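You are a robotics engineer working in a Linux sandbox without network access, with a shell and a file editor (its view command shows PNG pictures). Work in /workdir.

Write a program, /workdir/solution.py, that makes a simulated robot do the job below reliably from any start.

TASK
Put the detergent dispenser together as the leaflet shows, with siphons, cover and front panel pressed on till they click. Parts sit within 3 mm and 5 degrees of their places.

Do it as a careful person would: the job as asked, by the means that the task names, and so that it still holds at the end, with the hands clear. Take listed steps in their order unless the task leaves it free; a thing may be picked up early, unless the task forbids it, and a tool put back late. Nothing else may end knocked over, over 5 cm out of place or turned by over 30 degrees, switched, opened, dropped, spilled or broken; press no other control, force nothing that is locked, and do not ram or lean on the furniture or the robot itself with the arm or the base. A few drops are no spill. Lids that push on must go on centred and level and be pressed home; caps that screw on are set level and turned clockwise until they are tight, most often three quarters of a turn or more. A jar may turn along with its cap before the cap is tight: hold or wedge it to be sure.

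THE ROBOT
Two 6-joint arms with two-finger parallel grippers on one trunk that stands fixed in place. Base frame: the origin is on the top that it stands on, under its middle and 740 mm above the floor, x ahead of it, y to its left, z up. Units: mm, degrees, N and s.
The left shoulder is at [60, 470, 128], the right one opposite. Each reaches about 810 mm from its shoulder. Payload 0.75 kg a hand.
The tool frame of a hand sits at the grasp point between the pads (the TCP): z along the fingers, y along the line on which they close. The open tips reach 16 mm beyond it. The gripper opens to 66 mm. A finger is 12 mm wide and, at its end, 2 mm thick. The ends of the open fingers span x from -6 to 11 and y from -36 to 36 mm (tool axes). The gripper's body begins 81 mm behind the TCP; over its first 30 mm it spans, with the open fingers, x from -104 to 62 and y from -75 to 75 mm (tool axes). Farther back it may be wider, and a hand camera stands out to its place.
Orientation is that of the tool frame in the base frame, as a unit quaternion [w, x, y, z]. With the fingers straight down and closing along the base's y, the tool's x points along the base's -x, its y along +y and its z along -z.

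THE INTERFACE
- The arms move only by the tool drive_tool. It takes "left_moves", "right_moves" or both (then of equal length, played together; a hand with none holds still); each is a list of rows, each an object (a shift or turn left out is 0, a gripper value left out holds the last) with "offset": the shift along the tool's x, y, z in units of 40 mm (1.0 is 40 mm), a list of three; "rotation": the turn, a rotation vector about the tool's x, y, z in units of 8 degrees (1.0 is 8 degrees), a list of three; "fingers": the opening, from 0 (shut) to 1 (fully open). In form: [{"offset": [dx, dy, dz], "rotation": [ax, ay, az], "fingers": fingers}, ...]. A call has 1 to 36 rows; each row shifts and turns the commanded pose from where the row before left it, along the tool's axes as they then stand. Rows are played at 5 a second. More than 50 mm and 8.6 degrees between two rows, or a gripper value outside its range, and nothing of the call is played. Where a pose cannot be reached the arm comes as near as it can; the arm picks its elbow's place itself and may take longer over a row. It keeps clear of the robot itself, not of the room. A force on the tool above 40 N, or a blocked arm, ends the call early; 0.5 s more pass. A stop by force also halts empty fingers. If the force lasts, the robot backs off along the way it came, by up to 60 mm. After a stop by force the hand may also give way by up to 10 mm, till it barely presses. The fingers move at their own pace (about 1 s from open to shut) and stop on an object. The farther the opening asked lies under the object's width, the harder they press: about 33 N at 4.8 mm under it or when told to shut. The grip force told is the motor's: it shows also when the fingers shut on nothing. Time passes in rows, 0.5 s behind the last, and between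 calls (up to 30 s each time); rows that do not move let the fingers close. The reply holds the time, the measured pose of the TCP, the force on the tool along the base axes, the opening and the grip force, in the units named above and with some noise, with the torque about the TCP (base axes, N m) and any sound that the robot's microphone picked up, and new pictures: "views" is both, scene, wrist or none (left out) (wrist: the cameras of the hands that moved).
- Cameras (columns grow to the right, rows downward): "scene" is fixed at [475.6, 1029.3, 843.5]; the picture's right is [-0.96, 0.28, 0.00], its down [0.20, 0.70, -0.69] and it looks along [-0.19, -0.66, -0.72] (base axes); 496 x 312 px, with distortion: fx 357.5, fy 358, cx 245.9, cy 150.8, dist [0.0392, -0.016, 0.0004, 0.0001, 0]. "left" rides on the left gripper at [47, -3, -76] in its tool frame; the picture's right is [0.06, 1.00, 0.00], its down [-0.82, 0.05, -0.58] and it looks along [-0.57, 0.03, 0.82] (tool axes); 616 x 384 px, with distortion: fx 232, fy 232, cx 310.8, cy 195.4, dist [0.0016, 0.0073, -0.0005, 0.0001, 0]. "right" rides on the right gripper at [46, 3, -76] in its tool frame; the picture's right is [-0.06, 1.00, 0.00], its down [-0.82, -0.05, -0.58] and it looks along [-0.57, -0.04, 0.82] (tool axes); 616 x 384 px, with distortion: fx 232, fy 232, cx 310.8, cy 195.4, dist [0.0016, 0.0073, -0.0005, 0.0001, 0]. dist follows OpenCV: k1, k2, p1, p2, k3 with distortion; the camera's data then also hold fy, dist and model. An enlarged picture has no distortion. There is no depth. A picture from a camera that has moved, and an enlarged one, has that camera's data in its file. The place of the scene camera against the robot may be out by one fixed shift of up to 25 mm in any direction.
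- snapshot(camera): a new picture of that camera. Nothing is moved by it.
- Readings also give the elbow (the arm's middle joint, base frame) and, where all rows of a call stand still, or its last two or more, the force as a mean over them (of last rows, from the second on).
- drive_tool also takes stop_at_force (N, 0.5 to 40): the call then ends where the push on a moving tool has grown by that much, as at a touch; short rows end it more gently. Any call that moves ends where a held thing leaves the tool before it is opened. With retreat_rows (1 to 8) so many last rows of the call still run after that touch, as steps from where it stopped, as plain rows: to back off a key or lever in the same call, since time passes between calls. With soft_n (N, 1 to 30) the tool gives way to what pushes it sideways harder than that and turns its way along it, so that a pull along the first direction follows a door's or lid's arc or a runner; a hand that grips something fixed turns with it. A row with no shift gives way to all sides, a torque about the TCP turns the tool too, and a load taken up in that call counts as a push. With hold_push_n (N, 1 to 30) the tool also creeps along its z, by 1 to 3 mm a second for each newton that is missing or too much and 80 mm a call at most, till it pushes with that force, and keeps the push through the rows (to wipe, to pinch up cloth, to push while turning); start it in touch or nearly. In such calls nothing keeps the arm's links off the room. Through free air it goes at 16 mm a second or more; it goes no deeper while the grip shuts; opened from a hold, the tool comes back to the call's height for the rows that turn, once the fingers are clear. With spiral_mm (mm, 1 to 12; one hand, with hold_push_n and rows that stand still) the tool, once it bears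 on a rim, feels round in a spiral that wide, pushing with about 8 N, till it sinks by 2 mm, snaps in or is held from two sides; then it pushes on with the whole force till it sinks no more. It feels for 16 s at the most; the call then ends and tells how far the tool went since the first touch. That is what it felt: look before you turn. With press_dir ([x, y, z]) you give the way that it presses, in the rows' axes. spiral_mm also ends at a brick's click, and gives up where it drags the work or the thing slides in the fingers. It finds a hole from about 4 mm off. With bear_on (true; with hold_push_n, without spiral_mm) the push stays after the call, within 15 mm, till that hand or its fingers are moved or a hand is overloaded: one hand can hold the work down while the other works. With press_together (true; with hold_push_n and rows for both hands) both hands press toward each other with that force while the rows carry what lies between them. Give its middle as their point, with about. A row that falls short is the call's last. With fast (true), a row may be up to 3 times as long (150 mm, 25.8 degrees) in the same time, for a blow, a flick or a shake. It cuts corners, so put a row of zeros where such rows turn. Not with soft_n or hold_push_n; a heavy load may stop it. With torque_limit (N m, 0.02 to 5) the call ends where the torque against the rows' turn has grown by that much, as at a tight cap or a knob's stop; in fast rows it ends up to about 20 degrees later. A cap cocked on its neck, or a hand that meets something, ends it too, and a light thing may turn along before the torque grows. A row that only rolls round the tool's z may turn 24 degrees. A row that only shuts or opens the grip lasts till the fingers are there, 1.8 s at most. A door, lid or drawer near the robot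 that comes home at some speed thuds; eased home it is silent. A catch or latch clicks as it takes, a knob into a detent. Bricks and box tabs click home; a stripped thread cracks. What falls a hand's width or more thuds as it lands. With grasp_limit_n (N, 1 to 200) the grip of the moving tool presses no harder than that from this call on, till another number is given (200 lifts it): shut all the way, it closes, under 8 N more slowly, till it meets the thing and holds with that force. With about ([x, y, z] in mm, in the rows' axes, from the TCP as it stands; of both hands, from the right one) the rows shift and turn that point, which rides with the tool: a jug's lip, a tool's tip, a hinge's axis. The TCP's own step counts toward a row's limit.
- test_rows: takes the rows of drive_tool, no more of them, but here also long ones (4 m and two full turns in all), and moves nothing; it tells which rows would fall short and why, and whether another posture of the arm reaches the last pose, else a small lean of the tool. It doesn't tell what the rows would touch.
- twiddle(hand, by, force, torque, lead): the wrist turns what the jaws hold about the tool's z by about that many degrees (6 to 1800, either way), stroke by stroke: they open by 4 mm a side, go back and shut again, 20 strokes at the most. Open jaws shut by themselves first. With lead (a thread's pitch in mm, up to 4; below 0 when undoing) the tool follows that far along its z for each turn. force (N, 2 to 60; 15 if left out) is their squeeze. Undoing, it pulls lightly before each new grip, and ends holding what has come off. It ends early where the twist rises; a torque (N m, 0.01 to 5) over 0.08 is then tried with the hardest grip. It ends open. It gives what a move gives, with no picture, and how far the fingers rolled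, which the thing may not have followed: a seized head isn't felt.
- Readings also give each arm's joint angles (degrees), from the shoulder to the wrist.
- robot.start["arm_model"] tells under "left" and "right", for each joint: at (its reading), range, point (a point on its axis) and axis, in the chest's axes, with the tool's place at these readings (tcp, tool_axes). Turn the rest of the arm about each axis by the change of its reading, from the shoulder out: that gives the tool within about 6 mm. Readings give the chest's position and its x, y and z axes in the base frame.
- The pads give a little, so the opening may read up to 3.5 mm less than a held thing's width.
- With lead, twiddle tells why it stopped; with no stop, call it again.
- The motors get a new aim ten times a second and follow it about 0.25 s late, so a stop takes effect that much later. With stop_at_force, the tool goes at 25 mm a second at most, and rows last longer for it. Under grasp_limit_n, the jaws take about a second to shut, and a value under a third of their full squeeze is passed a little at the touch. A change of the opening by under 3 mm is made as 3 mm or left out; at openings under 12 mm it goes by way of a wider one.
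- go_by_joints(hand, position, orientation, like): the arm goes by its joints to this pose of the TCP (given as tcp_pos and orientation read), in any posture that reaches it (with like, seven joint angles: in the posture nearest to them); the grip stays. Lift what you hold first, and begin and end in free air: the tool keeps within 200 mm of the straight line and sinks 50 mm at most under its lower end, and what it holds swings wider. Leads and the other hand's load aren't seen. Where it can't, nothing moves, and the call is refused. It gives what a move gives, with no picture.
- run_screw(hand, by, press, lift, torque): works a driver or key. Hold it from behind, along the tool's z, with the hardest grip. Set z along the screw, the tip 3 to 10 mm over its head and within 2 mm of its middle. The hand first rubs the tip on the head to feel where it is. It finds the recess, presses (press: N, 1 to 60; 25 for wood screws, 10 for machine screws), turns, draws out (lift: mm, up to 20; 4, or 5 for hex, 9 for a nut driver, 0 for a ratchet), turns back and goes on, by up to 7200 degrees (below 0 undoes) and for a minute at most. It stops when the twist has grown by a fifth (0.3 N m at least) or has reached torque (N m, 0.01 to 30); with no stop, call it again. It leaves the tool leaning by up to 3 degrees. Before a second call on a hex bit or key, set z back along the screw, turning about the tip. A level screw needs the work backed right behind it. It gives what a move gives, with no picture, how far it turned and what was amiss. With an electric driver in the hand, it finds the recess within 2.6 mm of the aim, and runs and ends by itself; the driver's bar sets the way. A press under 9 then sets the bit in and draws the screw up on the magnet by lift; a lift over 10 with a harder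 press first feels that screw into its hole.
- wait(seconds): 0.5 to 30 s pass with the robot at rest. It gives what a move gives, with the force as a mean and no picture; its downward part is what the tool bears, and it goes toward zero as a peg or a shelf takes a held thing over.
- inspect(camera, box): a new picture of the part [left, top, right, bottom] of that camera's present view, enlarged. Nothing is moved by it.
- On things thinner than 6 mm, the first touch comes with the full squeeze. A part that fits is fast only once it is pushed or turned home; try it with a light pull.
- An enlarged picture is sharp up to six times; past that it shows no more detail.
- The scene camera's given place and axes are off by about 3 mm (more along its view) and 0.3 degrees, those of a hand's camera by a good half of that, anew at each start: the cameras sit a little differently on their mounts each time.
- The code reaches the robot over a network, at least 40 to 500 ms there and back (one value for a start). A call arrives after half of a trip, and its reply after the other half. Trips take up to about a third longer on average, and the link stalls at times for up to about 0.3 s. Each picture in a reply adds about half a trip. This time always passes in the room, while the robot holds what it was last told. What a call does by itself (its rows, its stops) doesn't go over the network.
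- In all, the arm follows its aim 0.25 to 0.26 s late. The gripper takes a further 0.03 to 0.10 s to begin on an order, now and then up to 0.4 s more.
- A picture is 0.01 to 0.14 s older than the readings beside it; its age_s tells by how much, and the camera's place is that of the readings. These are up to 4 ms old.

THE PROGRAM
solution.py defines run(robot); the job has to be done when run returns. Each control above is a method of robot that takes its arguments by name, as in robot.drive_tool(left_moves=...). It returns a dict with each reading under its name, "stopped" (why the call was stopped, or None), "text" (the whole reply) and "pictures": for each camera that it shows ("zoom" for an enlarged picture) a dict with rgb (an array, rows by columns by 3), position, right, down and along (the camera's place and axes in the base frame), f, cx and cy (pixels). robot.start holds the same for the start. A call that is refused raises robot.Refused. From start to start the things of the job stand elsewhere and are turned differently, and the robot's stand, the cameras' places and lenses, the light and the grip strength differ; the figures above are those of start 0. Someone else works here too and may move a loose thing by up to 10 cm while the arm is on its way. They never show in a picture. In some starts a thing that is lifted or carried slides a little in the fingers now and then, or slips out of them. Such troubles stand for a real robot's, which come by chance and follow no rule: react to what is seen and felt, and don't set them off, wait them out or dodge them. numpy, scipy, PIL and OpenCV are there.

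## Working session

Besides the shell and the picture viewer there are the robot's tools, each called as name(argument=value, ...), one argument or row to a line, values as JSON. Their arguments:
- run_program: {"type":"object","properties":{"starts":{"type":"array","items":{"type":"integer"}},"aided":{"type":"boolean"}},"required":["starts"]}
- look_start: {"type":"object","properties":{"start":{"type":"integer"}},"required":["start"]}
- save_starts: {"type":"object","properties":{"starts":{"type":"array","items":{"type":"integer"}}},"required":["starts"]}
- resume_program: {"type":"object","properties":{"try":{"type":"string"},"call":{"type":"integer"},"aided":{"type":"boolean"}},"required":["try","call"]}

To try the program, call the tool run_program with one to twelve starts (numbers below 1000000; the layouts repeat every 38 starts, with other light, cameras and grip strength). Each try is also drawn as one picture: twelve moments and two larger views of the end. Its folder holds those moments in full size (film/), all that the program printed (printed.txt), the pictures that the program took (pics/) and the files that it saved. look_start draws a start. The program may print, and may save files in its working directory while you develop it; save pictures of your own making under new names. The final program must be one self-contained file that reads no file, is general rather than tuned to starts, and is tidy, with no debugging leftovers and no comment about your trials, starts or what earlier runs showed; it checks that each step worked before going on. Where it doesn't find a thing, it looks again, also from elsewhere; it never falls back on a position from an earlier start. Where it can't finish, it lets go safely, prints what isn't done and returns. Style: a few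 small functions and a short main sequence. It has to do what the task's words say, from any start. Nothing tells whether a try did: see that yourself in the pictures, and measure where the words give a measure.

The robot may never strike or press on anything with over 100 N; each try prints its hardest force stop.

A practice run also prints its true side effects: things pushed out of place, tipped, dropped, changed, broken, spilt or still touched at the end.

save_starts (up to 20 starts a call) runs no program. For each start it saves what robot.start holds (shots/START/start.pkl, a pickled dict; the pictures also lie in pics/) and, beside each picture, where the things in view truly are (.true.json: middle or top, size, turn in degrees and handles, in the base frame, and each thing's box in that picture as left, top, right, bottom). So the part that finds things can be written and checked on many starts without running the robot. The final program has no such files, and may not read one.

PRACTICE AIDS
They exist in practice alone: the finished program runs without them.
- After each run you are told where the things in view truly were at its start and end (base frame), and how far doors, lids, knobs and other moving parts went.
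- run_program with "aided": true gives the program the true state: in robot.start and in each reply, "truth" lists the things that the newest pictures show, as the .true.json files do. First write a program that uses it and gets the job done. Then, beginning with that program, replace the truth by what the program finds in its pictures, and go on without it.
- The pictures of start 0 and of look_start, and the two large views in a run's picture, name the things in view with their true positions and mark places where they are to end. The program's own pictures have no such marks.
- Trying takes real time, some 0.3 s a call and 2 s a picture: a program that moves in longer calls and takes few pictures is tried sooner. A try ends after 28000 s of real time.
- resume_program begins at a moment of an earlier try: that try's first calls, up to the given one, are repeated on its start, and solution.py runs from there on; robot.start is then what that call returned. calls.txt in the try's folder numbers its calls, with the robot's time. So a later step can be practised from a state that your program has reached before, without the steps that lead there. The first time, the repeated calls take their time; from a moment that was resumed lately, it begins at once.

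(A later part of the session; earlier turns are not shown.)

View /workdir/dev/m.png

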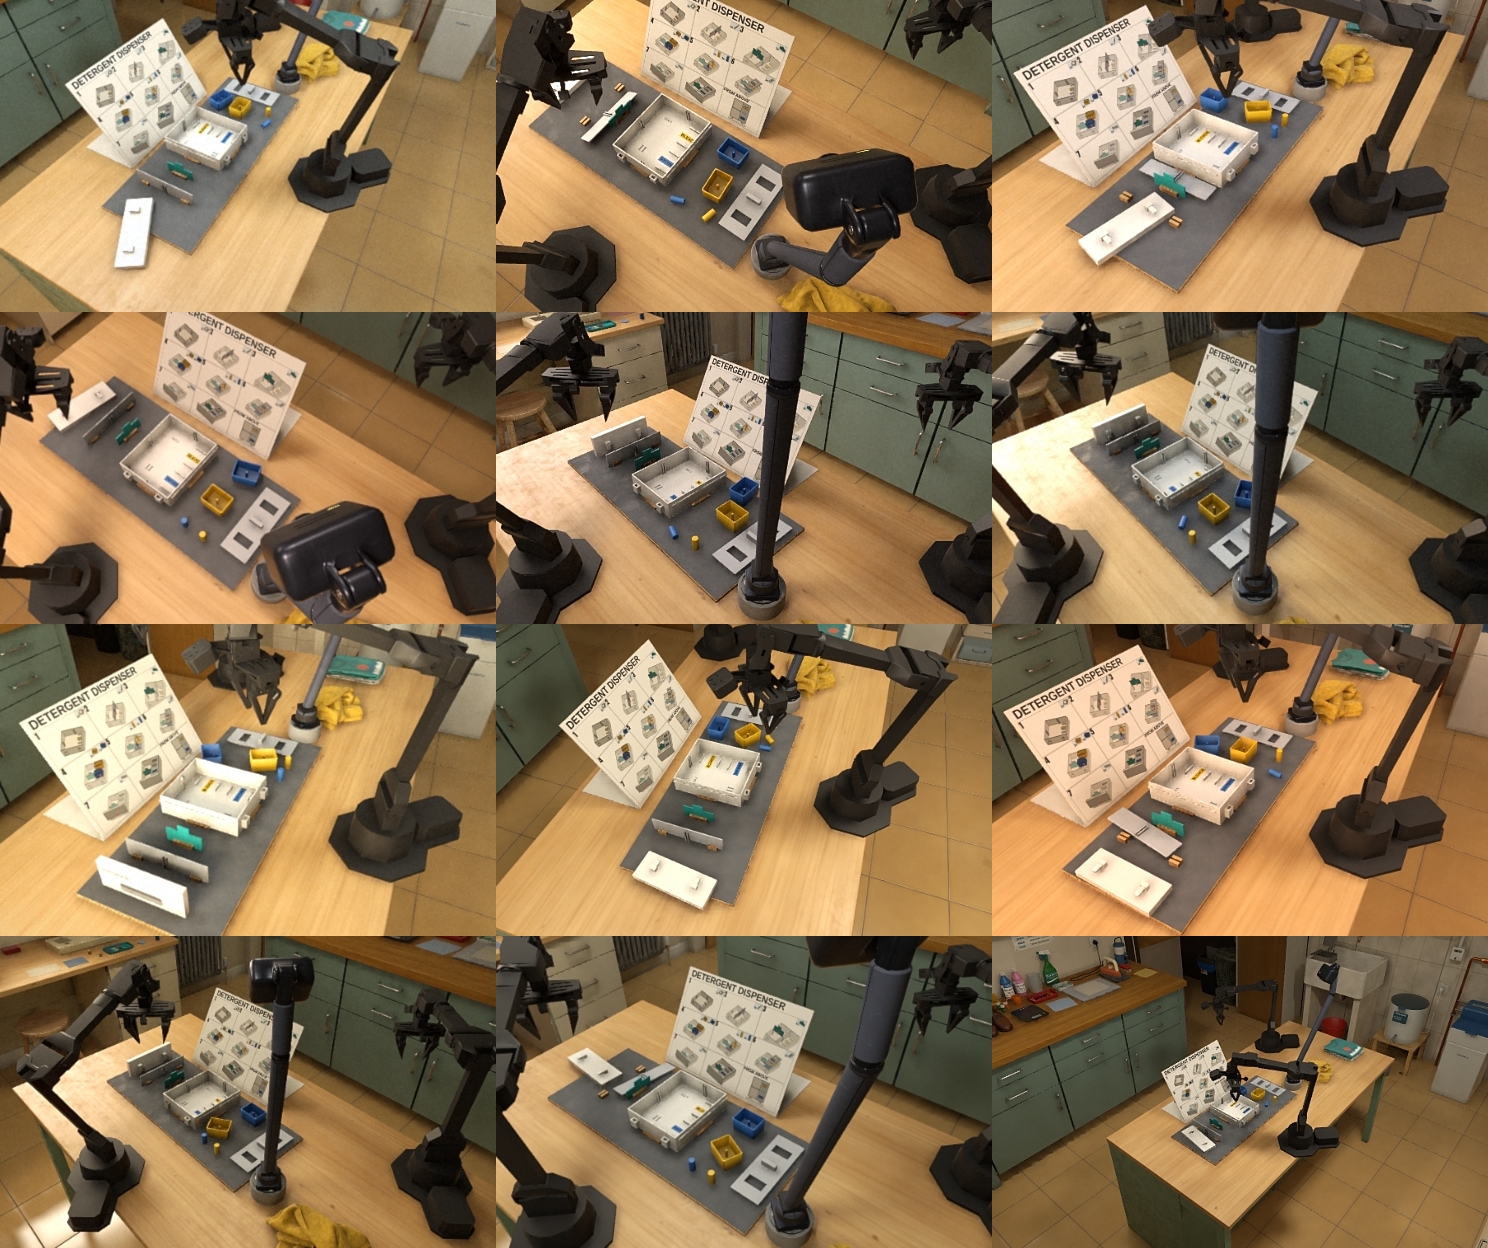

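```bash
cd /workdir; cat > solution.py <<'E'
import numpy as np, os, sys, time
from scipy.spatial.transform import Rotation as Rot
def run(robot):
    print(os.getcwd(), os.listdir('.'), sys.version)
    try: print(os.listdir('/workdir'))
    except Exception as e: print(e)
    print(robot.start.get('truth'))
    print([m for m in dir(robot) if not m.startswith('_')])
    for box in ([15,0,205,170],[15,20,110,110],[90,0,185,90],[50,80,145,170],[110,50,205,140],[150,100,270,180],[150,160,250,230],[70,210,200,300],[190,65,320,150]):
        r=robot.inspect(camera='scene',box=box)
        print(r['text'], {k:(v.shape if hasattr(v,'shape') and v.ndim==3 else v) for k,v in r['pictures']['zoom'].items()})
E
```

```text
(no output)
```

run_program(
  starts=[6],
  aided=true,
)

```text
start 6: the program ran to its end; ended at 1 s after 9 calls; force stops 0; side effects: none; picture: runs/004_start6/film.png
truly, at the start (base frame, mm): long divider middle [516.0, 382.0, 35.0], turned -45.0 degrees; liquid baffle middle [467.0, 332.0, 38.0], turned -45.0 degrees; softener insert middle [320.0, 55.0, 31.0], turned -103.0 degrees; bleach insert middle [191.0, 120.0, 31.0], turned -16.0 degrees; softener siphon middle [173.0, 194.0, 29.0], turned -135.0 degrees; bleach siphon middle [131.0, 152.0, 29.0], turned -135.0 degrees; insert cover middle [148.0, 14.0, 24.0], turned -135.0 degrees; front panel middle [568.0, 434.0, 47.0], turned 135.0 degrees; detergent dispenser middle [356.0, 224.0, 37.0], turned -135.0 degrees; grey work board middle [343.0, 237.0, 12.0], turned -135.0 degrees; dispenser leaflet middle [536.0, 36.0, 133.0], turned -138.0 degrees
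truly, at the end (base frame, mm): long divider middle [516.0, 382.0, 35.0], turned -45.0 degrees; liquid baffle middle [467.0, 332.0, 38.0], turned -45.0 degrees; softener insert middle [320.0, 55.0, 31.0], turned -103.0 degrees; bleach insert middle [191.0, 120.0, 31.0], turned -16.0 degrees; softener siphon middle [173.0, 194.0, 29.0], turned -135.0 degrees; bleach siphon middle [131.0, 152.0, 29.0], turned -135.0 degrees; insert cover middle [148.0, 14.0, 24.0], turned -135.0 degrees; front panel middle [568.0, 434.0, 47.0], turned 135.0 degrees; detergent dispenser middle [356.0, 224.0, 37.0], turned -135.0 degrees; grey work board middle [343.0, 237.0, 12.0], turned -135.0 degrees; dispenser leaflet middle [536.0, 36.0, 133.0], turned -138.0 degrees
65, -0.7444, -0.6031]), 'f': 764.2, 'cx': 471.6, 'cy': 276.1, 'age_s': 0.028, 'rgb': (312, 496, 3)}
3.49 times; it has an f, cx and cy of its own {'position': array([560.2, 978.4, 683.9]), 'right': array([-0.9333,  0.3592,  0.    ]), 'down': array([ 0.2166,  0.5629, -0.7977]), 'along': array([-0.2865, -0.7444, -0.6031]), 'f': 1444.8, 'cx': 881.3, 'cy': 452.1, 'age_s': 0.025, 'rgb': (312, 496, 3)}
3.48 times; it has an f, cx and cy of its own {'position': array([560.2, 978.4, 683.9]), 'right': array([-0.9333,  0.3592,  0.    ]), 'down': array([ 0.2166,  0.5629, -0.7977]), 'along': array([-0.2865, -0.7444, -0.6031]), 'f': 1443.6, 'cx': 623.3, 'cy': 521.7, 'age_s': 0.046, 'rgb': (312, 496, 3)}
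3.48 times; it has an f, cx and cy of its own {'position': array([560.2, 978.4, 683.9]), 'right': array([-0.9333,  0.3592,  0.    ]), 'down': array([ 0.2166,  0.5629, -0.7977]), 'along': array([-0.2865, -0.7444, -0.6031]), 'f': 1440.9, 'cx': 760.4, 'cy': 245.0, 'age_s': 0.046, 'rgb': (312, 496, 3)}
3.48 times; it has an f, cx and cy of its own {'position': array([560.2, 978.4, 683.9]), 'right': array([-0.9333,  0.3592,  0.    ]), 'down': array([ 0.2166,  0.5629, -0.7977]), 'along': array([-0.2865, -0.7444, -0.6031]), 'f': 1440.9, 'cx': 554.2, 'cy': 348.8, 'age_s': 0.03, 'rgb': (312, 496, 3)}
3.90 times; it has an f, cx and cy of its own {'position': array([560.2, 978.4, 683.9]), 'right': array([-0.9333,  0.3592,  0.    ]), 'down': array([ 0.2166,  0.5629, -0.7977]), 'along': array([-0.2865, -0.7444, -0.6031]), 'f': 1618.6, 'cx': 387.7, 'cy': 197.8, 'age_s': 0.028, 'rgb': (312, 496, 3)}
4.46 times; it has an f, cx and cy of its own {'position': array([560.2, 978.4, 683.9]), 'right': array([-0.9333,  0.3592,  0.    ]), 'down': array([ 0.2166,  0.5629, -0.7977]), 'along': array([-0.2865, -0.7444, -0.6031]), 'f': 1850.7, 'cx': 452.4, 'cy': -41.1, 'age_s': 0.048, 'rgb': (312, 496, 3)}
3.48 times; it has an f, cx and cy of its own {'position': array([560.2, 978.4, 683.9]), 'right': array([-0.9333,  0.3592,  0.    ]), 'down': array([ 0.2166,  0.5629, -0.7977]), 'along': array([-0.2865, -0.7444, -0.6031]), 'f': 1443.6, 'cx': 631.6, 'cy': -204.3, 'age_s': 0.025, 'rgb': (312, 496, 3)}
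3.68 times; it has an f, cx and cy of its own {'position': array([560.2, 978.4, 683.9]), 'right': array([-0.9333,  0.3592,  0.    ]), 'down': array([ 0.2166,  0.5629, -0.7977]), 'along': array([-0.2865, -0.7444, -0.6031]), 'f': 1524.6, 'cx': 214.6, 'cy': 314.5, 'age_s': 0.023, 'rgb': (312, 496, 3)}
```

```bash
cd /workdir; ls -R runs/004_start6 | head -50; head -c 4500 runs/004_start6/printed.txt; cat runs/004_start6/calls.txt
cat > dev/mg.py <<'E'
import sys,cv2,numpy as np
# usage: mg.py cols scale files...
c=int(sys.argv[1]); s=float(sys.argv[2]); ims=[]
for f in sys.argv[3:]:
    im=cv2.imread(f); im=cv2.resize(im,None,fx=s,fy=s,interpolation=cv2.INTER_CUBIC if s>1 else cv2.INTER_AREA)
    cv2.putText(im,f.split('/')[-1][:-4],(3,12),0,0.45,(255,0,255),1); ims.append(im)
h=max(i.shape[0] for i in ims); w=max(i.shape[1] for i in ims)
ims=[cv2.copyMakeBorder(i,0,h-i.shape[0],0,w-i.shape[1],0) for i in ims]
while len(ims)%c: ims.append(ims[0]*0)
cv2.imwrite('/workdir/dev/m.png',np.vstack([np.hstack(ims[i:i+c]) for i in range(0,len(ims),c)]))
E
python3 dev/mg.py 3 1.2 runs/004_start6/pics/*zoom*.png
```

```text
runs/004_start6:
calls.txt
film
film.png
pics
printed.txt
solution.py

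runs/004_start6/film:
00_0s.png
01_0s.png
02_0s.png
03_0s.png
04_0s.png
05_0s.png
06_1s.png
07_1s.png
08_1s.png
09_1s.png
10_1s.png
11_1s.png

runs/004_start6/pics:
000_left.json
000_left.png
000_right.json
000_right.png
000_scene.json
000_scene.png
001_zoom.json
001_zoom.png
002_zoom.json
002_zoom.png
003_zoom.json
003_zoom.png
004_zoom.json
004_zoom.png
005_zoom.json
005_zoom.png
006_zoom.json
006_zoom.png
007_zoom.json
007_zoom.png
008_zoom.json
008_zoom.png
009_zoom.json
009_zoom.png
/workdir/runs/004_start6 ['.link', 'solution.py', 'printed.txt', 'pics'] 3.13.15 (main, Aug  5 2026, 12:25:43) [GCC 15.3.0]
['shots', 'solution.py', 'dev', 'pics', 'start0', 'runs']
[{'name': 'long divider', 'centre': [516.0, 382.0, 35.0], 'size': [193.0, 15.0, 48.0], 'yaw': -45.0, 'tilt': 0, 'foot_top_z': [11.0, 59.0]}, {'name': 'liquid baffle', 'centre': [467.0, 332.0, 38.0], 'size': [87.0, 3.0, 54.0], 'yaw': -45.0, 'tilt': 0, 'foot_top_z': [11.0, 65.0]}, {'name': 'softener insert', 'centre': [320.0, 55.0, 31.0], 'size': [70.0, 52.0, 40.0], 'yaw': -103.0, 'tilt': 0, 'foot_top_z': [11.0, 51.0]}, {'name': 'bleach insert', 'centre': [191.0, 120.0, 31.0], 'size': [70.0, 52.0, 40.0], 'yaw': -16.0, 'tilt': 0, 'foot_top_z': [11.0, 51.0]}, {'name': 'softener siphon', 'centre': [173.0, 194.0, 29.0], 'size': [16.0, 16.0, 35.0], 'yaw': -135.0, 'tilt': 0, 'foot_top_z': [11.0, 46.0]}, {'name': 'bleach siphon', 'centre': [131.0, 152.0, 29.0], 'size': [16.0, 16.0, 35.0], 'yaw': -135.0, 'tilt': 0, 'foot_top_z': [11.0, 46.0]}, {'name': 'insert cover', 'centre': [148.0, 14.0, 24.0], 'size': [78.0, 200.0, 25.0], 'yaw': -135.0, 'tilt': 0, 'foot_top_z': [11.0, 36.0]}, {'name': 'front panel', 'centre': [568.0, 434.0, 47.0], 'size': [190.0, 28.0, 72.0], 'yaw': 135.0, 'tilt': 0, 'foot_top_z': [11.0, 83.0]}, {'name':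 'detergent dispenser', 'centre': [356.0, 224.0, 37.0], 'size': [178.0, 213.0, 52.0], 'yaw': -135.0, 'tilt': 0, 'foot_top_z': [11.0, 63.0]}, {'name': 'grey work board', 'centre': [343.0, 237.0, 12.0], 'size': [700.0, 300.0, 23.0], 'yaw': -135.0, 'tilt': 0, 'foot_top_z': [0.0, 23.0]}, {'name': 'dispenser leaflet', 'centre': [536.0, 36.0, 133.0], 'size': [420.0, 193.0, 265.0], 'yaw': -138.0, 'tilt': 0, 'foot_top_z': [0.0, 265.0]}]
['Refused', 'start']
1.84 times; it has an f, cx and cy of its own {'position': array([560.2, 978.4, 683.9]), 'right': array([-0.9333,  0.3592,  0.    ]), 'down': array([ 0.2166,  0.5629, -0.7977]), 'along': array([-0.2865, -0.7444, -0.6031]), 'f': 764.2, 'cx': 471.6, 'cy': 276.1, 'age_s': 0.028, 'rgb': (312, 496, 3)}
3.49 times; it has an f, cx and cy of its own {'position': array([560.2, 978.4, 683.9]), 'right': array([-0.9333,  0.3592,  0.    ]), 'down': array([ 0.2166,  0.5629, -0.7977]), 'along': array([-0.2865, -0.7444, -0.6031]), 'f': 1444.8, 'cx': 881.3, 'cy': 452.1, 'age_s': 0.025, 'rgb': (312, 496, 3)}
3.48 times; it has an f, cx and cy of its own {'position': array([560.2, 978.4, 683.9]), 'right': array([-0.9333,  0.3592,  0.    ]), 'down': array([ 0.2166,  0.5629, -0.7977]), 'along': array([-0.2865, -0.7444, -0.6031]), 'f': 1443.6, 'cx': 623.3, 'cy': 521.7, 'age_s': 0.046, 'rgb': (312, 496, 3)}
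3.48 times; it has an f, cx and cy of its own {'position': array([560.2, 978.4, 683.9]), 'right': array([-0.9333,  0.3592,  0.    ]), 'down': array([ 0.2166,  0.5629, -0.7977]), 'along': array([-0.2865, -0.7444, -0.6031]), 'f': 1440.9, 'cx': 760.4, 'cy': 245.0, 'age_s': 0.046, 'rgb': (312, 496, 3)}
3.48 times; it has an f, cx and cy of its own {'position': array([560.2, 978.4, 683.9]), 'right': array([-0.9333,  0.3592,  0.    ]), 'down': array([ 0.2166,  0.5629, -0.7977]), 'along': array([-0.2865, -0.7444, -0.6031]), 'f': 1440.9, 'cx': 554.2, 'cy': 348.8, 'age_s': 0.03, 'rgb': (312, 496, 3)}
3.90 times; it has an f, cx and cy of its own {'position': array([560.2, 978.4, 683.9]), 'right': array([-0.9333,  0.3592,  0.    ]), 'down': array([ 0.2166,  0.5629, -0.7977]), 'along': array([-0.2865, -0.7444, -0.6031]), 'f': 1618.6, 'cx': 387.7, 'cy': 197.8, 'age_s': 0.028, 'rgb': (312, 496, 3)}
4.46 times; it has an f, cx and cy of its own {'position': array([560.2, 978.4, 683.9]), 'right': array([-0.9333,  0.3592,  0.    ]), 'down': array([ 0.2166,  0.5629, -0.7977]), 'along': array([-0.2865, -0.7444, -0.6031]), 'f': 1850.7, 'cx': 452.4, 'cy': -41.1, 'age_s': 0.048, 'rgb': (312, 496, 3)}
3.48 times; it has an f, cx and cy of its own {'position': array([560.2, 978.4, 683.9]), 'right': array([-0.9333,  0.3592,  0.    ]), 'down': array([ 0.2166,  0.5629, -0.7977]), 'along': array([-0.2865, -0.7444, -0.6031]), 'f': 1443.6, 'cx': 631.6, 'cy': -204.3, 'age_s': 0.025, 'rgb': (312, 496, 3)}
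3.68 times; it has an f, cx and cy of its own {'position': array([560.2, 978.4, 683.9]), 'right': array([-0.9333,  0.3592,  0.    ]), 'down': array([ 0.2166,  0.5629, -0.7977]), 'along': array([-0.2865, -0.7444, -0.6031]), 'f': 1524.6, 'cx': 214.6, 'cy': 314.5, 'age_s': 0.023, 'rgb': (312, 496, 3)}
1 0.1 s inspect
2 0.2 s inspect
3 0.3 s inspect
4 0.4 s inspect
5 0.6 s inspect
6 0.7 s inspect
7 0.8 s inspect
8 0.9 s inspect
9 1.1 s inspect
```

View /workdir/dev/m.png

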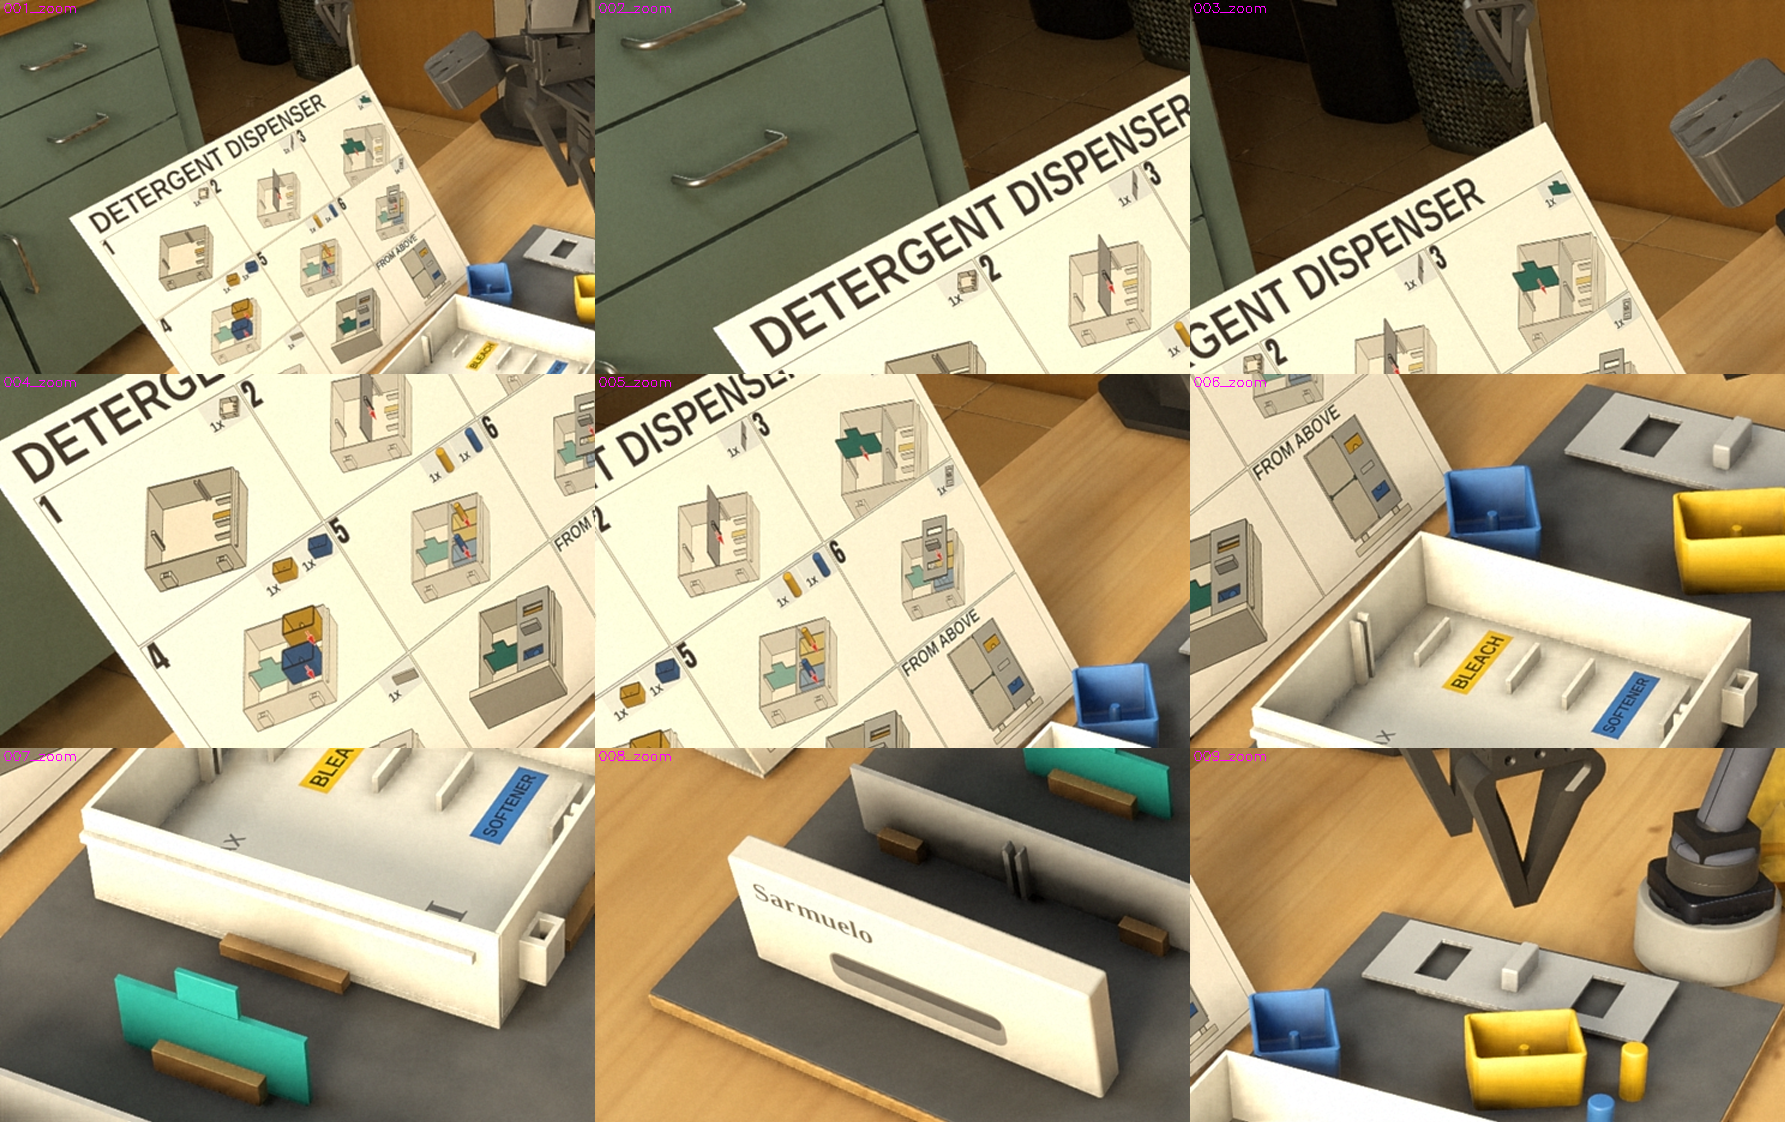

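```bash
cd /workdir; cat > dev/x0.py <<'E'
import numpy as np, pickle
from scipy.spatial.transform import Rotation as Rot
np.set_printoptions(precision=1,suppress=True,linewidth=160)
def pose(p,R):
    T=np.eye(4);T[:3,:3]=R;T[:3,3]=p;return T
def tcp(r,h='left'):
    q=r[h+'_orientation'];return pose(r[h+'_tcp_pos'],Rot.from_quat([q[1],q[2],q[3],q[0]]).as_matrix())
def Rz(a): return Rot.from_euler('z',a,degrees=True).as_matrix()
def Ry(a): return Rot.from_euler('y',a,degrees=True).as_matrix()
def Rx(a): return Rot.from_euler('x',a,degrees=True).as_matrix()
DOWN=np.diag([-1.,1,-1])
def rows(A,B,step=30,ang=7,fingers=None):
    rv=Rot.from_matrix(A[:3,:3].T@B[:3,:3]).as_rotvec(degrees=True)
    d=B[:3,3]-A[:3,3]
    n=int(max(1,np.ceil(np.linalg.norm(d)/step),np.ceil(np.linalg.norm(rv)/ang)))
    out=[];R=A[:3,:3]
    for i in range(n):
        r={'offset':list(map(float,R.T@d/n/40)),'rotation':list(map(float,rv/n/8))}
        if fingers is not None: r['fingers']=fingers
        out.append(r);R=R@Rot.from_rotvec(rv/n,degrees=True).as_matrix()
    return out
def diff(A,B): return B[:3,3]-A[:3,3], Rot.from_matrix(B[:3,:3]@A[:3,:3].T).as_rotvec(degrees=True)
class X:
    def __init__(s,robot):
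        s.rb=robot;s.r=robot.start;s.cmd=tcp(s.r);s.log=[robot.start]
    def go(s,B,views='none',step=30,**k):
        rs=rows(s.cmd,B,step)
        while rs:
            s.r=s.rb.drive_tool(left_moves=rs[:36],views=views if len(rs)<=36 else 'none',**k);rs=rs[36:]
            s.log.append(s.r)
            if s.r['stopped']: print('STOP',s.r['stopped']);break
        s.cmd=B
        print(len(s.log)-1,'go',B[:3,3],'err',*diff(B,tcp(s.r)),'F',s.r['left_ft_force'],'q',s.r['left_joint angles'])
        return s.r
    def zoom(s,cam,box):
        r=s.rb.inspect(camera=cam,box=box);s.log.append(r);return r
    def snap(s,cam):
        r=s.rb.snapshot(camera=cam);s.log.append(r);return r
    def save(s): pickle.dump(s.log,open('log.pkl','wb'))
def campose(target,dist,az,el,roll=0):
    "tool pose whose camera looks at target from azimuth az (direction of view), elevation el"
    along=Rz(az)@np.array([np.cos(np.radians(el)),0,-np.sin(np.radians(el))])
    R=Rz(az)@Ry(55-el)@DOWN
    R=Rz(az)@Ry(el-55)@DOWN
    R=Rot.from_rotvec(along*roll,degrees=True).as_matrix()@R
    return pose(np.array(target)-along*dist-R@np.array([47,-3,-76]),R)
E
cat > solution.py <<'E'
import sys; sys.path.insert(0,'/workdir/dev')
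from x0 import *
def run(robot):
    x=X(robot)
    for i in range(2):
        r=x.go(x.cmd)
    print(r['text'])
    x.go(pose([290,280,260],Rz(-45)@DOWN),'both')
    for i in range(2):
        r=x.go(x.cmd)
    print(r['text'],list(r.keys()))
    T=pose([390,190,200],Rz(-45)@Ry(-25)@DOWN)
    x.go(T,'both')
    r=x.zoom('left',[108,70,508,320]);print(r)
    for b in ([100,100,300,225],[300,100,500,225],[200,0,400,125],[200,100,400,225],[200,200,400,325]): x.zoom('left',b)
    x.go(pose([330,250,200],Rz(-45)@DOWN),'both')
    x.go(pose([356,224,170],Rz(-45)@Ry(25)@DOWN),'both')
    x.save()
E
```

```text
(no output)
```

run_program(
  starts=[28],
  aided=true,
)

```text
start 28: the program ran to its end; ended at 17 s after 14 calls; force stops 0; side effects: none; picture: runs/005_start28/film.png
truly, at the start (base frame, mm): long divider middle [516.0, 382.0, 35.0], turned -45.0 degrees; liquid baffle middle [467.0, 332.0, 38.0], turned -45.0 degrees; softener insert middle [283.0, 42.0, 31.0], turned -135.0 degrees; bleach insert middle [219.0, 106.0, 31.0], turned -135.0 degrees; softener siphon middle [173.0, 194.0, 29.0], turned -135.0 degrees; bleach siphon middle [131.0, 152.0, 29.0], turned -135.0 degrees; insert cover middle [148.0, 14.0, 24.0], turned -135.0 degrees; front panel middle [568.0, 434.0, 47.0], turned 135.0 degrees; detergent dispenser middle [356.0, 224.0, 37.0], turned -135.0 degrees; grey work board middle [343.0, 237.0, 12.0], turned -135.0 degrees; dispenser leaflet middle [530.0, 38.0, 133.0], turned -134.0 degrees
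truly, at the end (base frame, mm): long divider middle [516.0, 382.0, 35.0], turned -45.0 degrees; liquid baffle middle [467.0, 332.0, 38.0], turned -45.0 degrees; softener insert middle [283.0, 42.0, 31.0], turned -135.0 degrees; bleach insert middle [219.0, 106.0, 31.0], turned -135.0 degrees; softener siphon middle [173.0, 194.0, 29.0], turned -135.0 degrees; bleach siphon middle [131.0, 152.0, 29.0], turned -135.0 degrees; insert cover middle [148.0, 14.0, 24.0], turned -135.0 degrees; front panel middle [568.0, 434.0, 47.0], turned 135.0 degrees; detergent dispenser middle [356.0, 224.0, 37.0], turned -135.0 degrees; grey work board middle [343.0, 237.0, 12.0], turned -135.0 degrees; dispenser leaflet middle [530.0, 38.0, 133.0], turned -134.0 degrees
n', 'centre': [173.0, 194.0, 29.0], 'size': [16.0, 16.0, 35.0], 'yaw': -135.0, 'tilt': 0, 'foot_top_z': [11.0, 46.0]}, {'name': 'bleach siphon', 'centre': [131.0, 152.0, 29.0], 'size': [16.0, 16.0, 35.0], 'yaw': -135.0, 'tilt': 0, 'foot_top_z': [11.0, 46.0]}, {'name': 'insert cover', 'centre': [148.0, 14.0, 24.0], 'size': [78.0, 200.0, 25.0], 'yaw': -135.0, 'tilt': 0, 'foot_top_z': [11.0, 36.0]}, {'name': 'front panel', 'centre': [568.0, 434.0, 47.0], 'size': [190.0, 28.0, 72.0], 'yaw': 135.0, 'tilt': 0, 'foot_top_z': [11.0, 83.0]}, {'name': 'detergent dispenser', 'centre': [356.0, 224.0, 37.0], 'size': [178.0, 213.0, 52.0], 'yaw': -135.0, 'tilt': 0, 'foot_top_z': [11.0, 63.0]}, {'name': 'grey work board', 'centre': [343.0, 237.0, 12.0], 'size': [700.0, 300.0, 23.0], 'yaw': -135.0, 'tilt': 0, 'foot_top_z': [0.0, 23.0]}, {'name': 'dispenser leaflet', 'centre': [530.0, 38.0, 133.0], 'size': [420.0, 193.0, 265.0], 'yaw': -134.0, 'tilt': 0, 'foot_top_z': [0.0, 265.0]}], 'pictures': {'zoom': {'position': array([335.2, 240.9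, 252.6]), 'right': array([ 0.7,  0.7, -0. ]), 'down': array([ 0.4, -0.3,  0.9]), 'along': array([ 0.6, -0.6, -0.5]), 'f': 357.7, 'cx': 312.2, 'cy': 192.8, 'age_s': 0.044, 'rgb': array([[[208, 150,  88],
        [205, 146,  85],
        [207, 148,  87],
        ...,
        [125, 112, 105],
        [120, 108, 100],
        [115, 105,  97]],

       [[208, 149,  88],
        [207, 148,  87],
        [206, 147,  85],
        ...,
        [125, 111, 103],
        [122, 109, 101],
        [118, 107,  98]],

       [[206, 149,  87],
        [210, 152,  90],
        [210, 151,  89],
        ...,
        [125, 110, 102],
        [120, 107,  98],
        [118, 106,  97]],

       ...,

       [[ 19,  10,   5],
        [ 16,   8,   3],
        [ 18,  10,   5],
        ...,
        [ 24,  15,   9],
        [ 23,  16,   9],
        [ 22,  13,   7]],

       [[ 20,  12,   9],
        [ 17,  10,   7],
        [ 18,  12,   7],
        ...,
        [ 20,  13,   6],
        [ 24,  16,   9],
        [ 23,  14,   9]],

       [[ 18,  10,   7],
        [ 19,  11,   8],
        [ 17,  10,   6],
        ...,
        [ 22,  15,   7],
        [ 21,  12,   4],
        [ 22,  17,   9]]], shape=(385, 616, 3), dtype=uint8)}}}
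13 go [330. 250. 200.] err [-0.7 -0.8 -4.4] [ 0.   0.4 -0.4] F [-4.2, 2.2, -3.7] q [39.2, -1.5, 0.0, 98.1, 0.2, 83.9, -6.2]
14 go [356. 224. 170.] err [0.9 2.2 0. ] [-0.1  0.1  0.3] F [-7.9, 7.8, -3.5] q [40.3, 22.5, 0.0, 73.5, -1.8, 108.9, -4.7]
```

```bash
cd /workdir; cut -c1-400 runs/005_start28/printed.txt | head -48; cat runs/005_start28/calls.txt; ls runs/005_start28/pics; python3 dev/mg.py 3 1 $(ls runs/005_start28/pics/*.png | grep -E 'left|zoom' | grep -v 000_)
```

```text
1 go [281.2 310.9 349.2] err [ 0.3 -0.1  0. ] [-0.  -0.1 -0. ] F [-0.2, -0.3, -0.2] q [35.7, -11.4, 0.0, 78.8, 0.0, 113.6, 35.6]
2 go [281.2 310.9 349.2] err [0.3 0.  0. ] [-0.  -0.1 -0. ] F [-0.6, -0.3, 1.0] q [35.7, -11.4, 0.0, 78.8, 0.0, 113.6, 35.6]
t: 2.0
left_tcp_pos: [281.5, 310.9, 349.2]
left_orientation: [-0.007, 0.001, 1.0, 0.005]
left_ft_force: [-0.6, -0.3, 1.0]
left_mean force: [0.05, -0.76, 0.33]
left_torque: [0.0, -0.11, 0.11]
left_gripper_width: 66.0
left_grip_force: 0.1
left_joint angles: [35.7, -11.4, 0.0, 78.8, 0.0, 113.6, 35.6]
left_elbow: [58.9, 469.9, 433.8]
right_tcp_pos: [394.9, -469.3, 202.4]
right_orientation: [-0.01, -0.001, 1.0, 0.001]
right_ft_force: [-3.0, -0.5, -1.4]
right_mean force: [-3.27, -0.13, -1.36]
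right_torque: [-0.01, -0.09, -0.02]
right_gripper_width: 66.0
right_grip_force: 0.1
right_joint angles: [0.1, -3.7, 0.0, 99.3, 0.1, 85.5, -0.1]
right_elbow: [100.1, -470.1, 430.8]
left joints allow a turn about the tool's z of: [210.0, -140.0]
chest position: [-0.0, -0.0, 128.1]
chest axes: [[1.0, 0.0, 0.0], [0.0, 1.0, 0.0], [0.0, 0.0, 1.0]]
3 go [290. 280. 260.] err [1.6 1.1 3.6] [-0.  -0.4  1.1] F [2.8, -2.4, 4.5] q [39.4, -11.4, 0.0, 95.8, -0.2, 95.3, -4.6]
4 go [290. 280. 260.] err [1.3 0.9 2.4] [-0.  -0.4  0.8] F [2.8, -1.5, 5.4] q [39.4, -11.4, 0.0, 96.0, -0.2, 95.1, -4.9]
5 go [290. 280. 260.] err [1.2 0.9 2.2] [-0.  -0.4  0.8] F [1.8, -1.0, 3.5] q [39.4, -11.4, 0.0, 96.0, -0.2, 95.1, -4.9]
t: 6.8
left_tcp_pos: [291.2, 280.9, 262.2]
left_orientation: [0.003, 0.376, 0.926, 0.001]
left_ft_force: [1.8, -1.0, 3.5]
left_mean force: [2.43, -1.78, 3.99]
left_torque: [0.08, 0.07, 0.13]
left_gripper_width: 66.0
left_grip_force: 0.0
left_joint angles: [39.4, -11.4, 0.0, 96.0, -0.2, 95.1, -4.9]
left_elbow: [59.0, 471.0, 434.2]
right_tcp_pos: [395.1, -469.3, 202.6]
right_orientation: [-0.009, -0.001, 1.0, 0.001]
right_ft_force: [-2.1, 0.6, -1.2]
right_mean force: [-2.21, 0.17, -0.84]
right_torque: [0.01, -0.06, -0.01]
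right_gripper_width: 66.0
right_grip_force: 0.0
right_joint angles: [0.1, -3.7, 0.0, 99.2, 0.1, 85.5, -0.1]
right_elbow: [100.1, -470.1, 430.8]
left joints allow a turn about the tool's z of: [170.0, -180.0]
chest position: [-0.0, -0.0, 128.1]
1 0.9 s drive_tool
2 2.0 s drive_tool
3 4.3 s drive_tool
4 5.7 s drive_tool
5 6.8 s drive_tool
6 8.7 s drive_tool
7 9.4 s inspect
8 9.9 s inspect
9 10.5 s inspect
10 11.1 s inspect
11 11.6 s inspect
12 12.2 s inspect
13 14.0 s drive_tool
14 16.1 s drive_tool
000_left.json
000_left.png
000_right.json
000_right.png
000_scene.json
000_scene.png
003_left.json
003_left.png
003_scene.json
003_scene.png
006_left.json
006_left.png
006_scene.json
006_scene.png
007_zoom.json
007_zoom.png
008_zoom.json
008_zoom.png
009_zoom.json
009_zoom.png
010_zoom.json
010_zoom.png
011_zoom.json
011_zoom.png
012_zoom.json
012_zoom.png
013_left.json
013_left.png
013_scene.json
013_scene.png
014_left.json
014_left.png
014_scene.json
014_scene.png
```

View /workdir/dev/m.png

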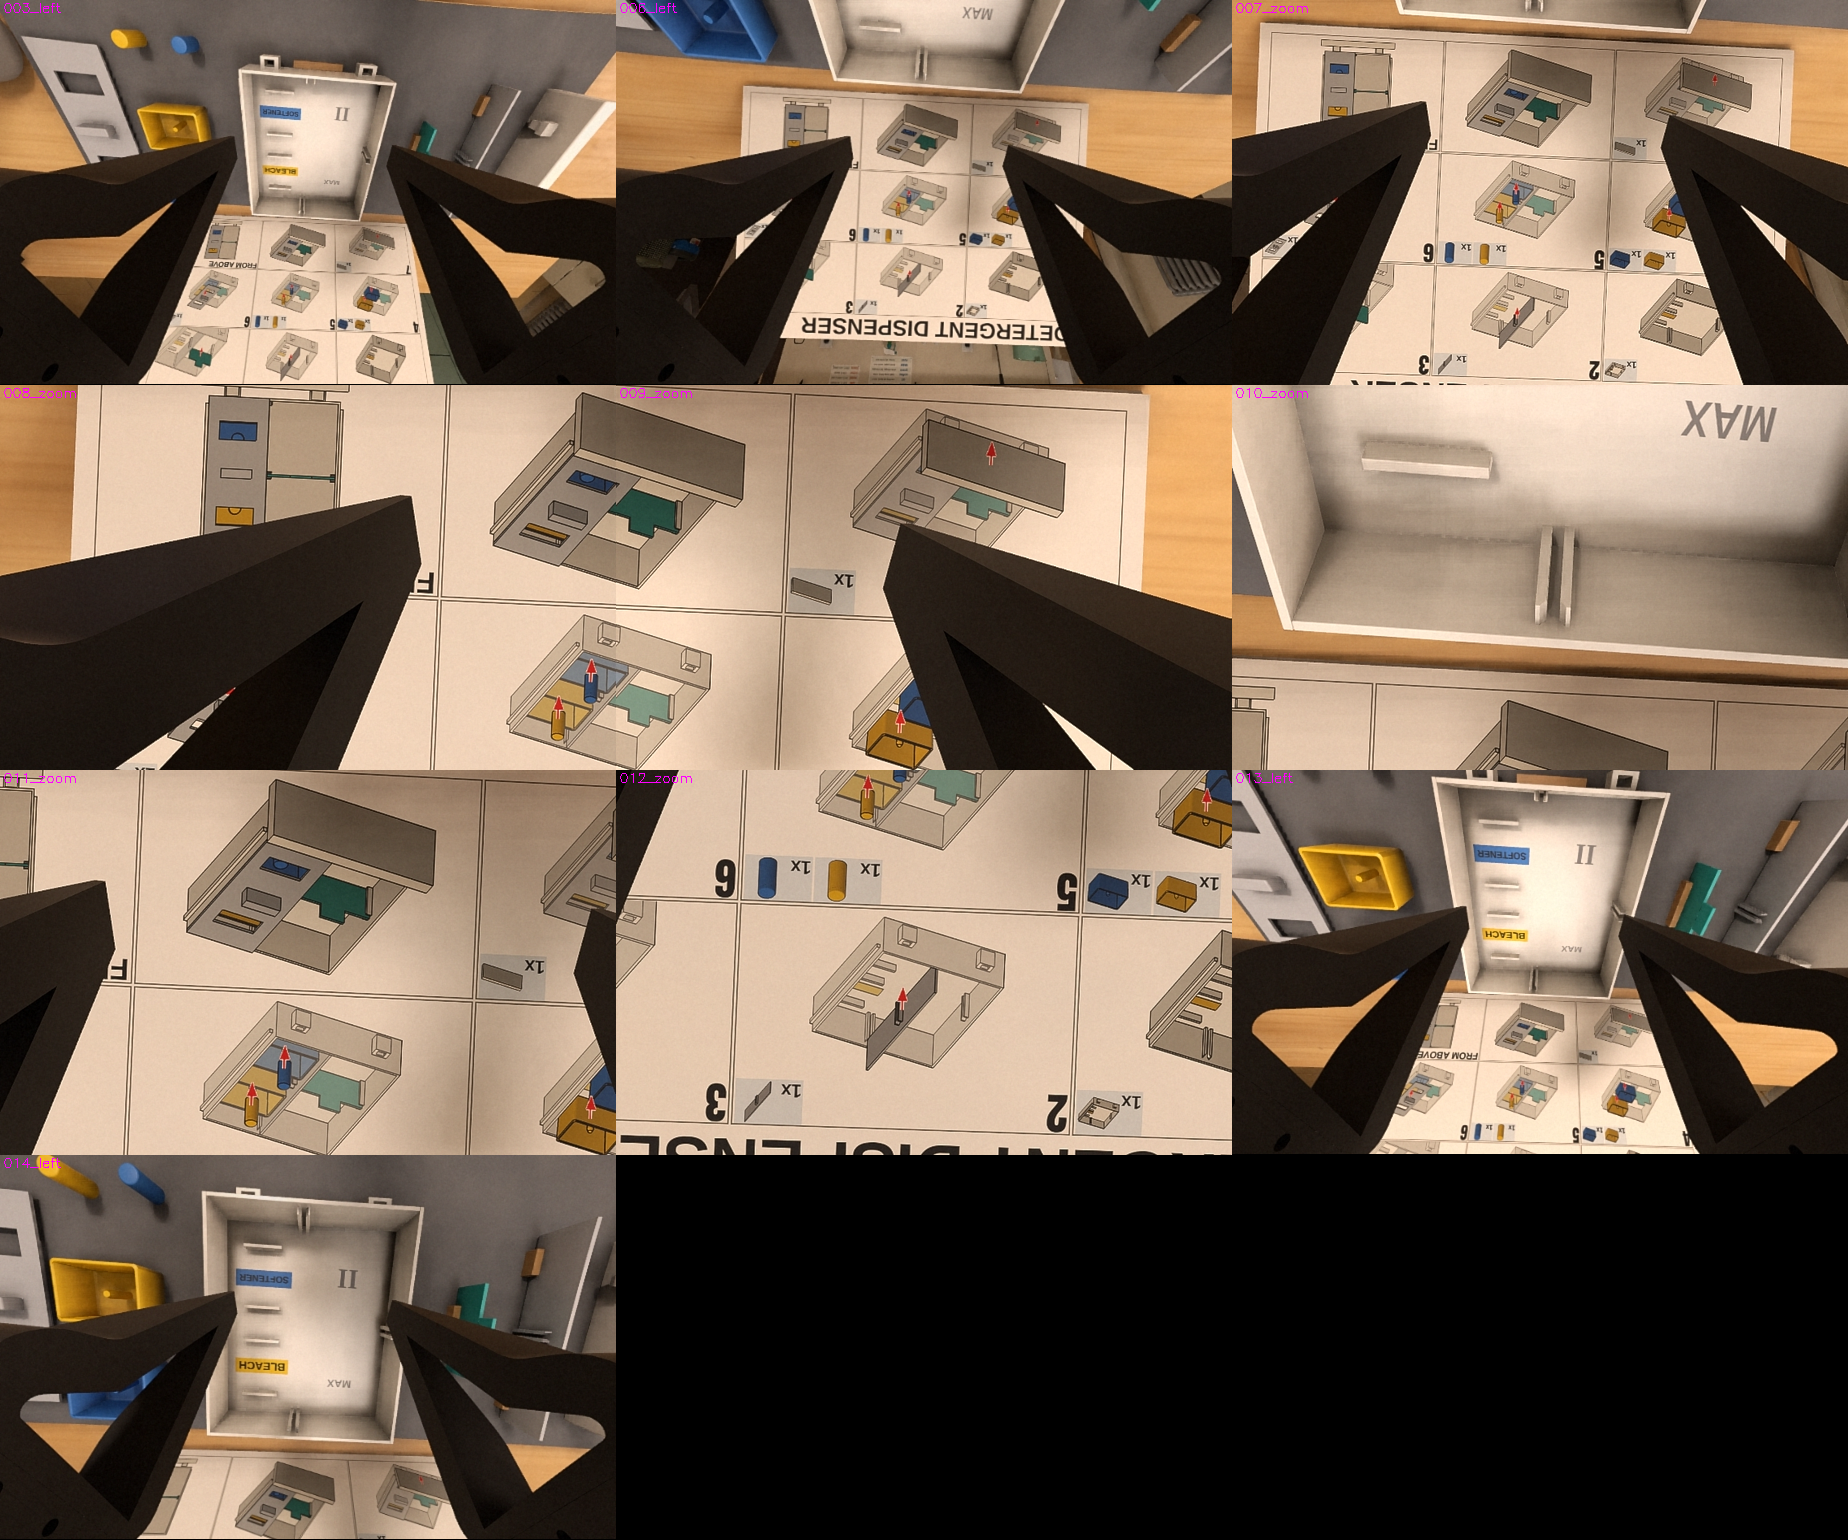

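```bash
cd /workdir; cat >> dev/x0.py <<'E'
TB=pose([343.0,237.0,0],Rz(-135))
def bp(p): return TB[:3,:3]@np.array(p,float)+TB[:3,3]
def proj(pic,P):
    d=np.array(P)-pic['position'];z=d@pic['along']
    return np.stack([pic['cx']+pic['f']*(d@pic['right'])/z,pic['cy']+pic['f']*(d@pic['down'])/z],-1)
def look(x,target,dist,az,el,zooms=(),up=12):
    "az in board frame (90 = looking away from the shoulder); target is placed `up` degrees above the picture's middle"
    R=Rz(az-135)@Ry(el-up-55)@DOWN
    d=Rz(az-135)@np.array([np.cos(np.radians(el)),0,-np.sin(np.radians(el))])
    T=pose(bp(target)-d*dist-R@np.array([47,-3,-76]),R)
    H=x.cmd.copy();H[2,3]=max(H[2,3],T[2,3],190)
    if np.linalg.norm(T[:2,3]-x.cmd[:2,3])>120:
        x.go(H);H2=T.copy();H2[2,3]=H[2,3];x.go(H2)
    r=x.go(T)
    r=x.snap('left')
    for p,w in zooms:
        c=proj(r['pictures']['left'],bp(p));h=w*384/616
        c=np.clip(c,[w/2,h/2],[616-w/2,384-h/2])
        x.zoom('left',[int(c[0]-w/2),int(c[1]-h/2),int(c[0]+w/2),int(c[1]+h/2)])
E
cat > solution.py <<'E'
import sys; sys.path.insert(0,'/workdir/dev')
from x0 import *
def run(robot):
    x=X(robot)
    look(x,[0,18,30],330,90,90,[([0,18,30],300)],up=0)
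    look(x,[0,-80,40],200,90,60,[([55,-85,50],130),([-55,-85,50],130),([0,-85,50],260)],up=18)
    look(x,[0,-80,40],200,90,110,[([55,-85,50],130),([-55,-85,50],130),([10,-75,40],130)],up=18)
    look(x,[-80,20,40],200,170,60,[([-80,20,40],130)],up=18)
    look(x,[80,20,40],220,10,60,[([50,20,20],300)],up=18)
    look(x,[-155,20,40],220,150,55,[([-155,20,40],200),([-225,20,40],300),([-298,20,50],300)],up=15)
    look(x,[-290,20,50],200,150,65,[([-290,-35,50],130),([-290,75,50],130),([-225,20,40],130)],up=15)
    look(x,[-260,20,50],250,90,90,[([-260,20,50],350)],up=5)
    look(x,[-290,-35,50],200,90,45,[([-290,-35,50],130)],up=15)
    look(x,[180,5,30],200,90,90,[([180,5,30],150)],up=15)
    look(x,[180,-90,30],200,60,60,[([180,-90,30],150),([180,5,30],150)],up=15)
    look(x,[296,20,20],280,60,80,[([296,20,20],300)],up=5)
    x.save()
E
```

```text
(no output)
```

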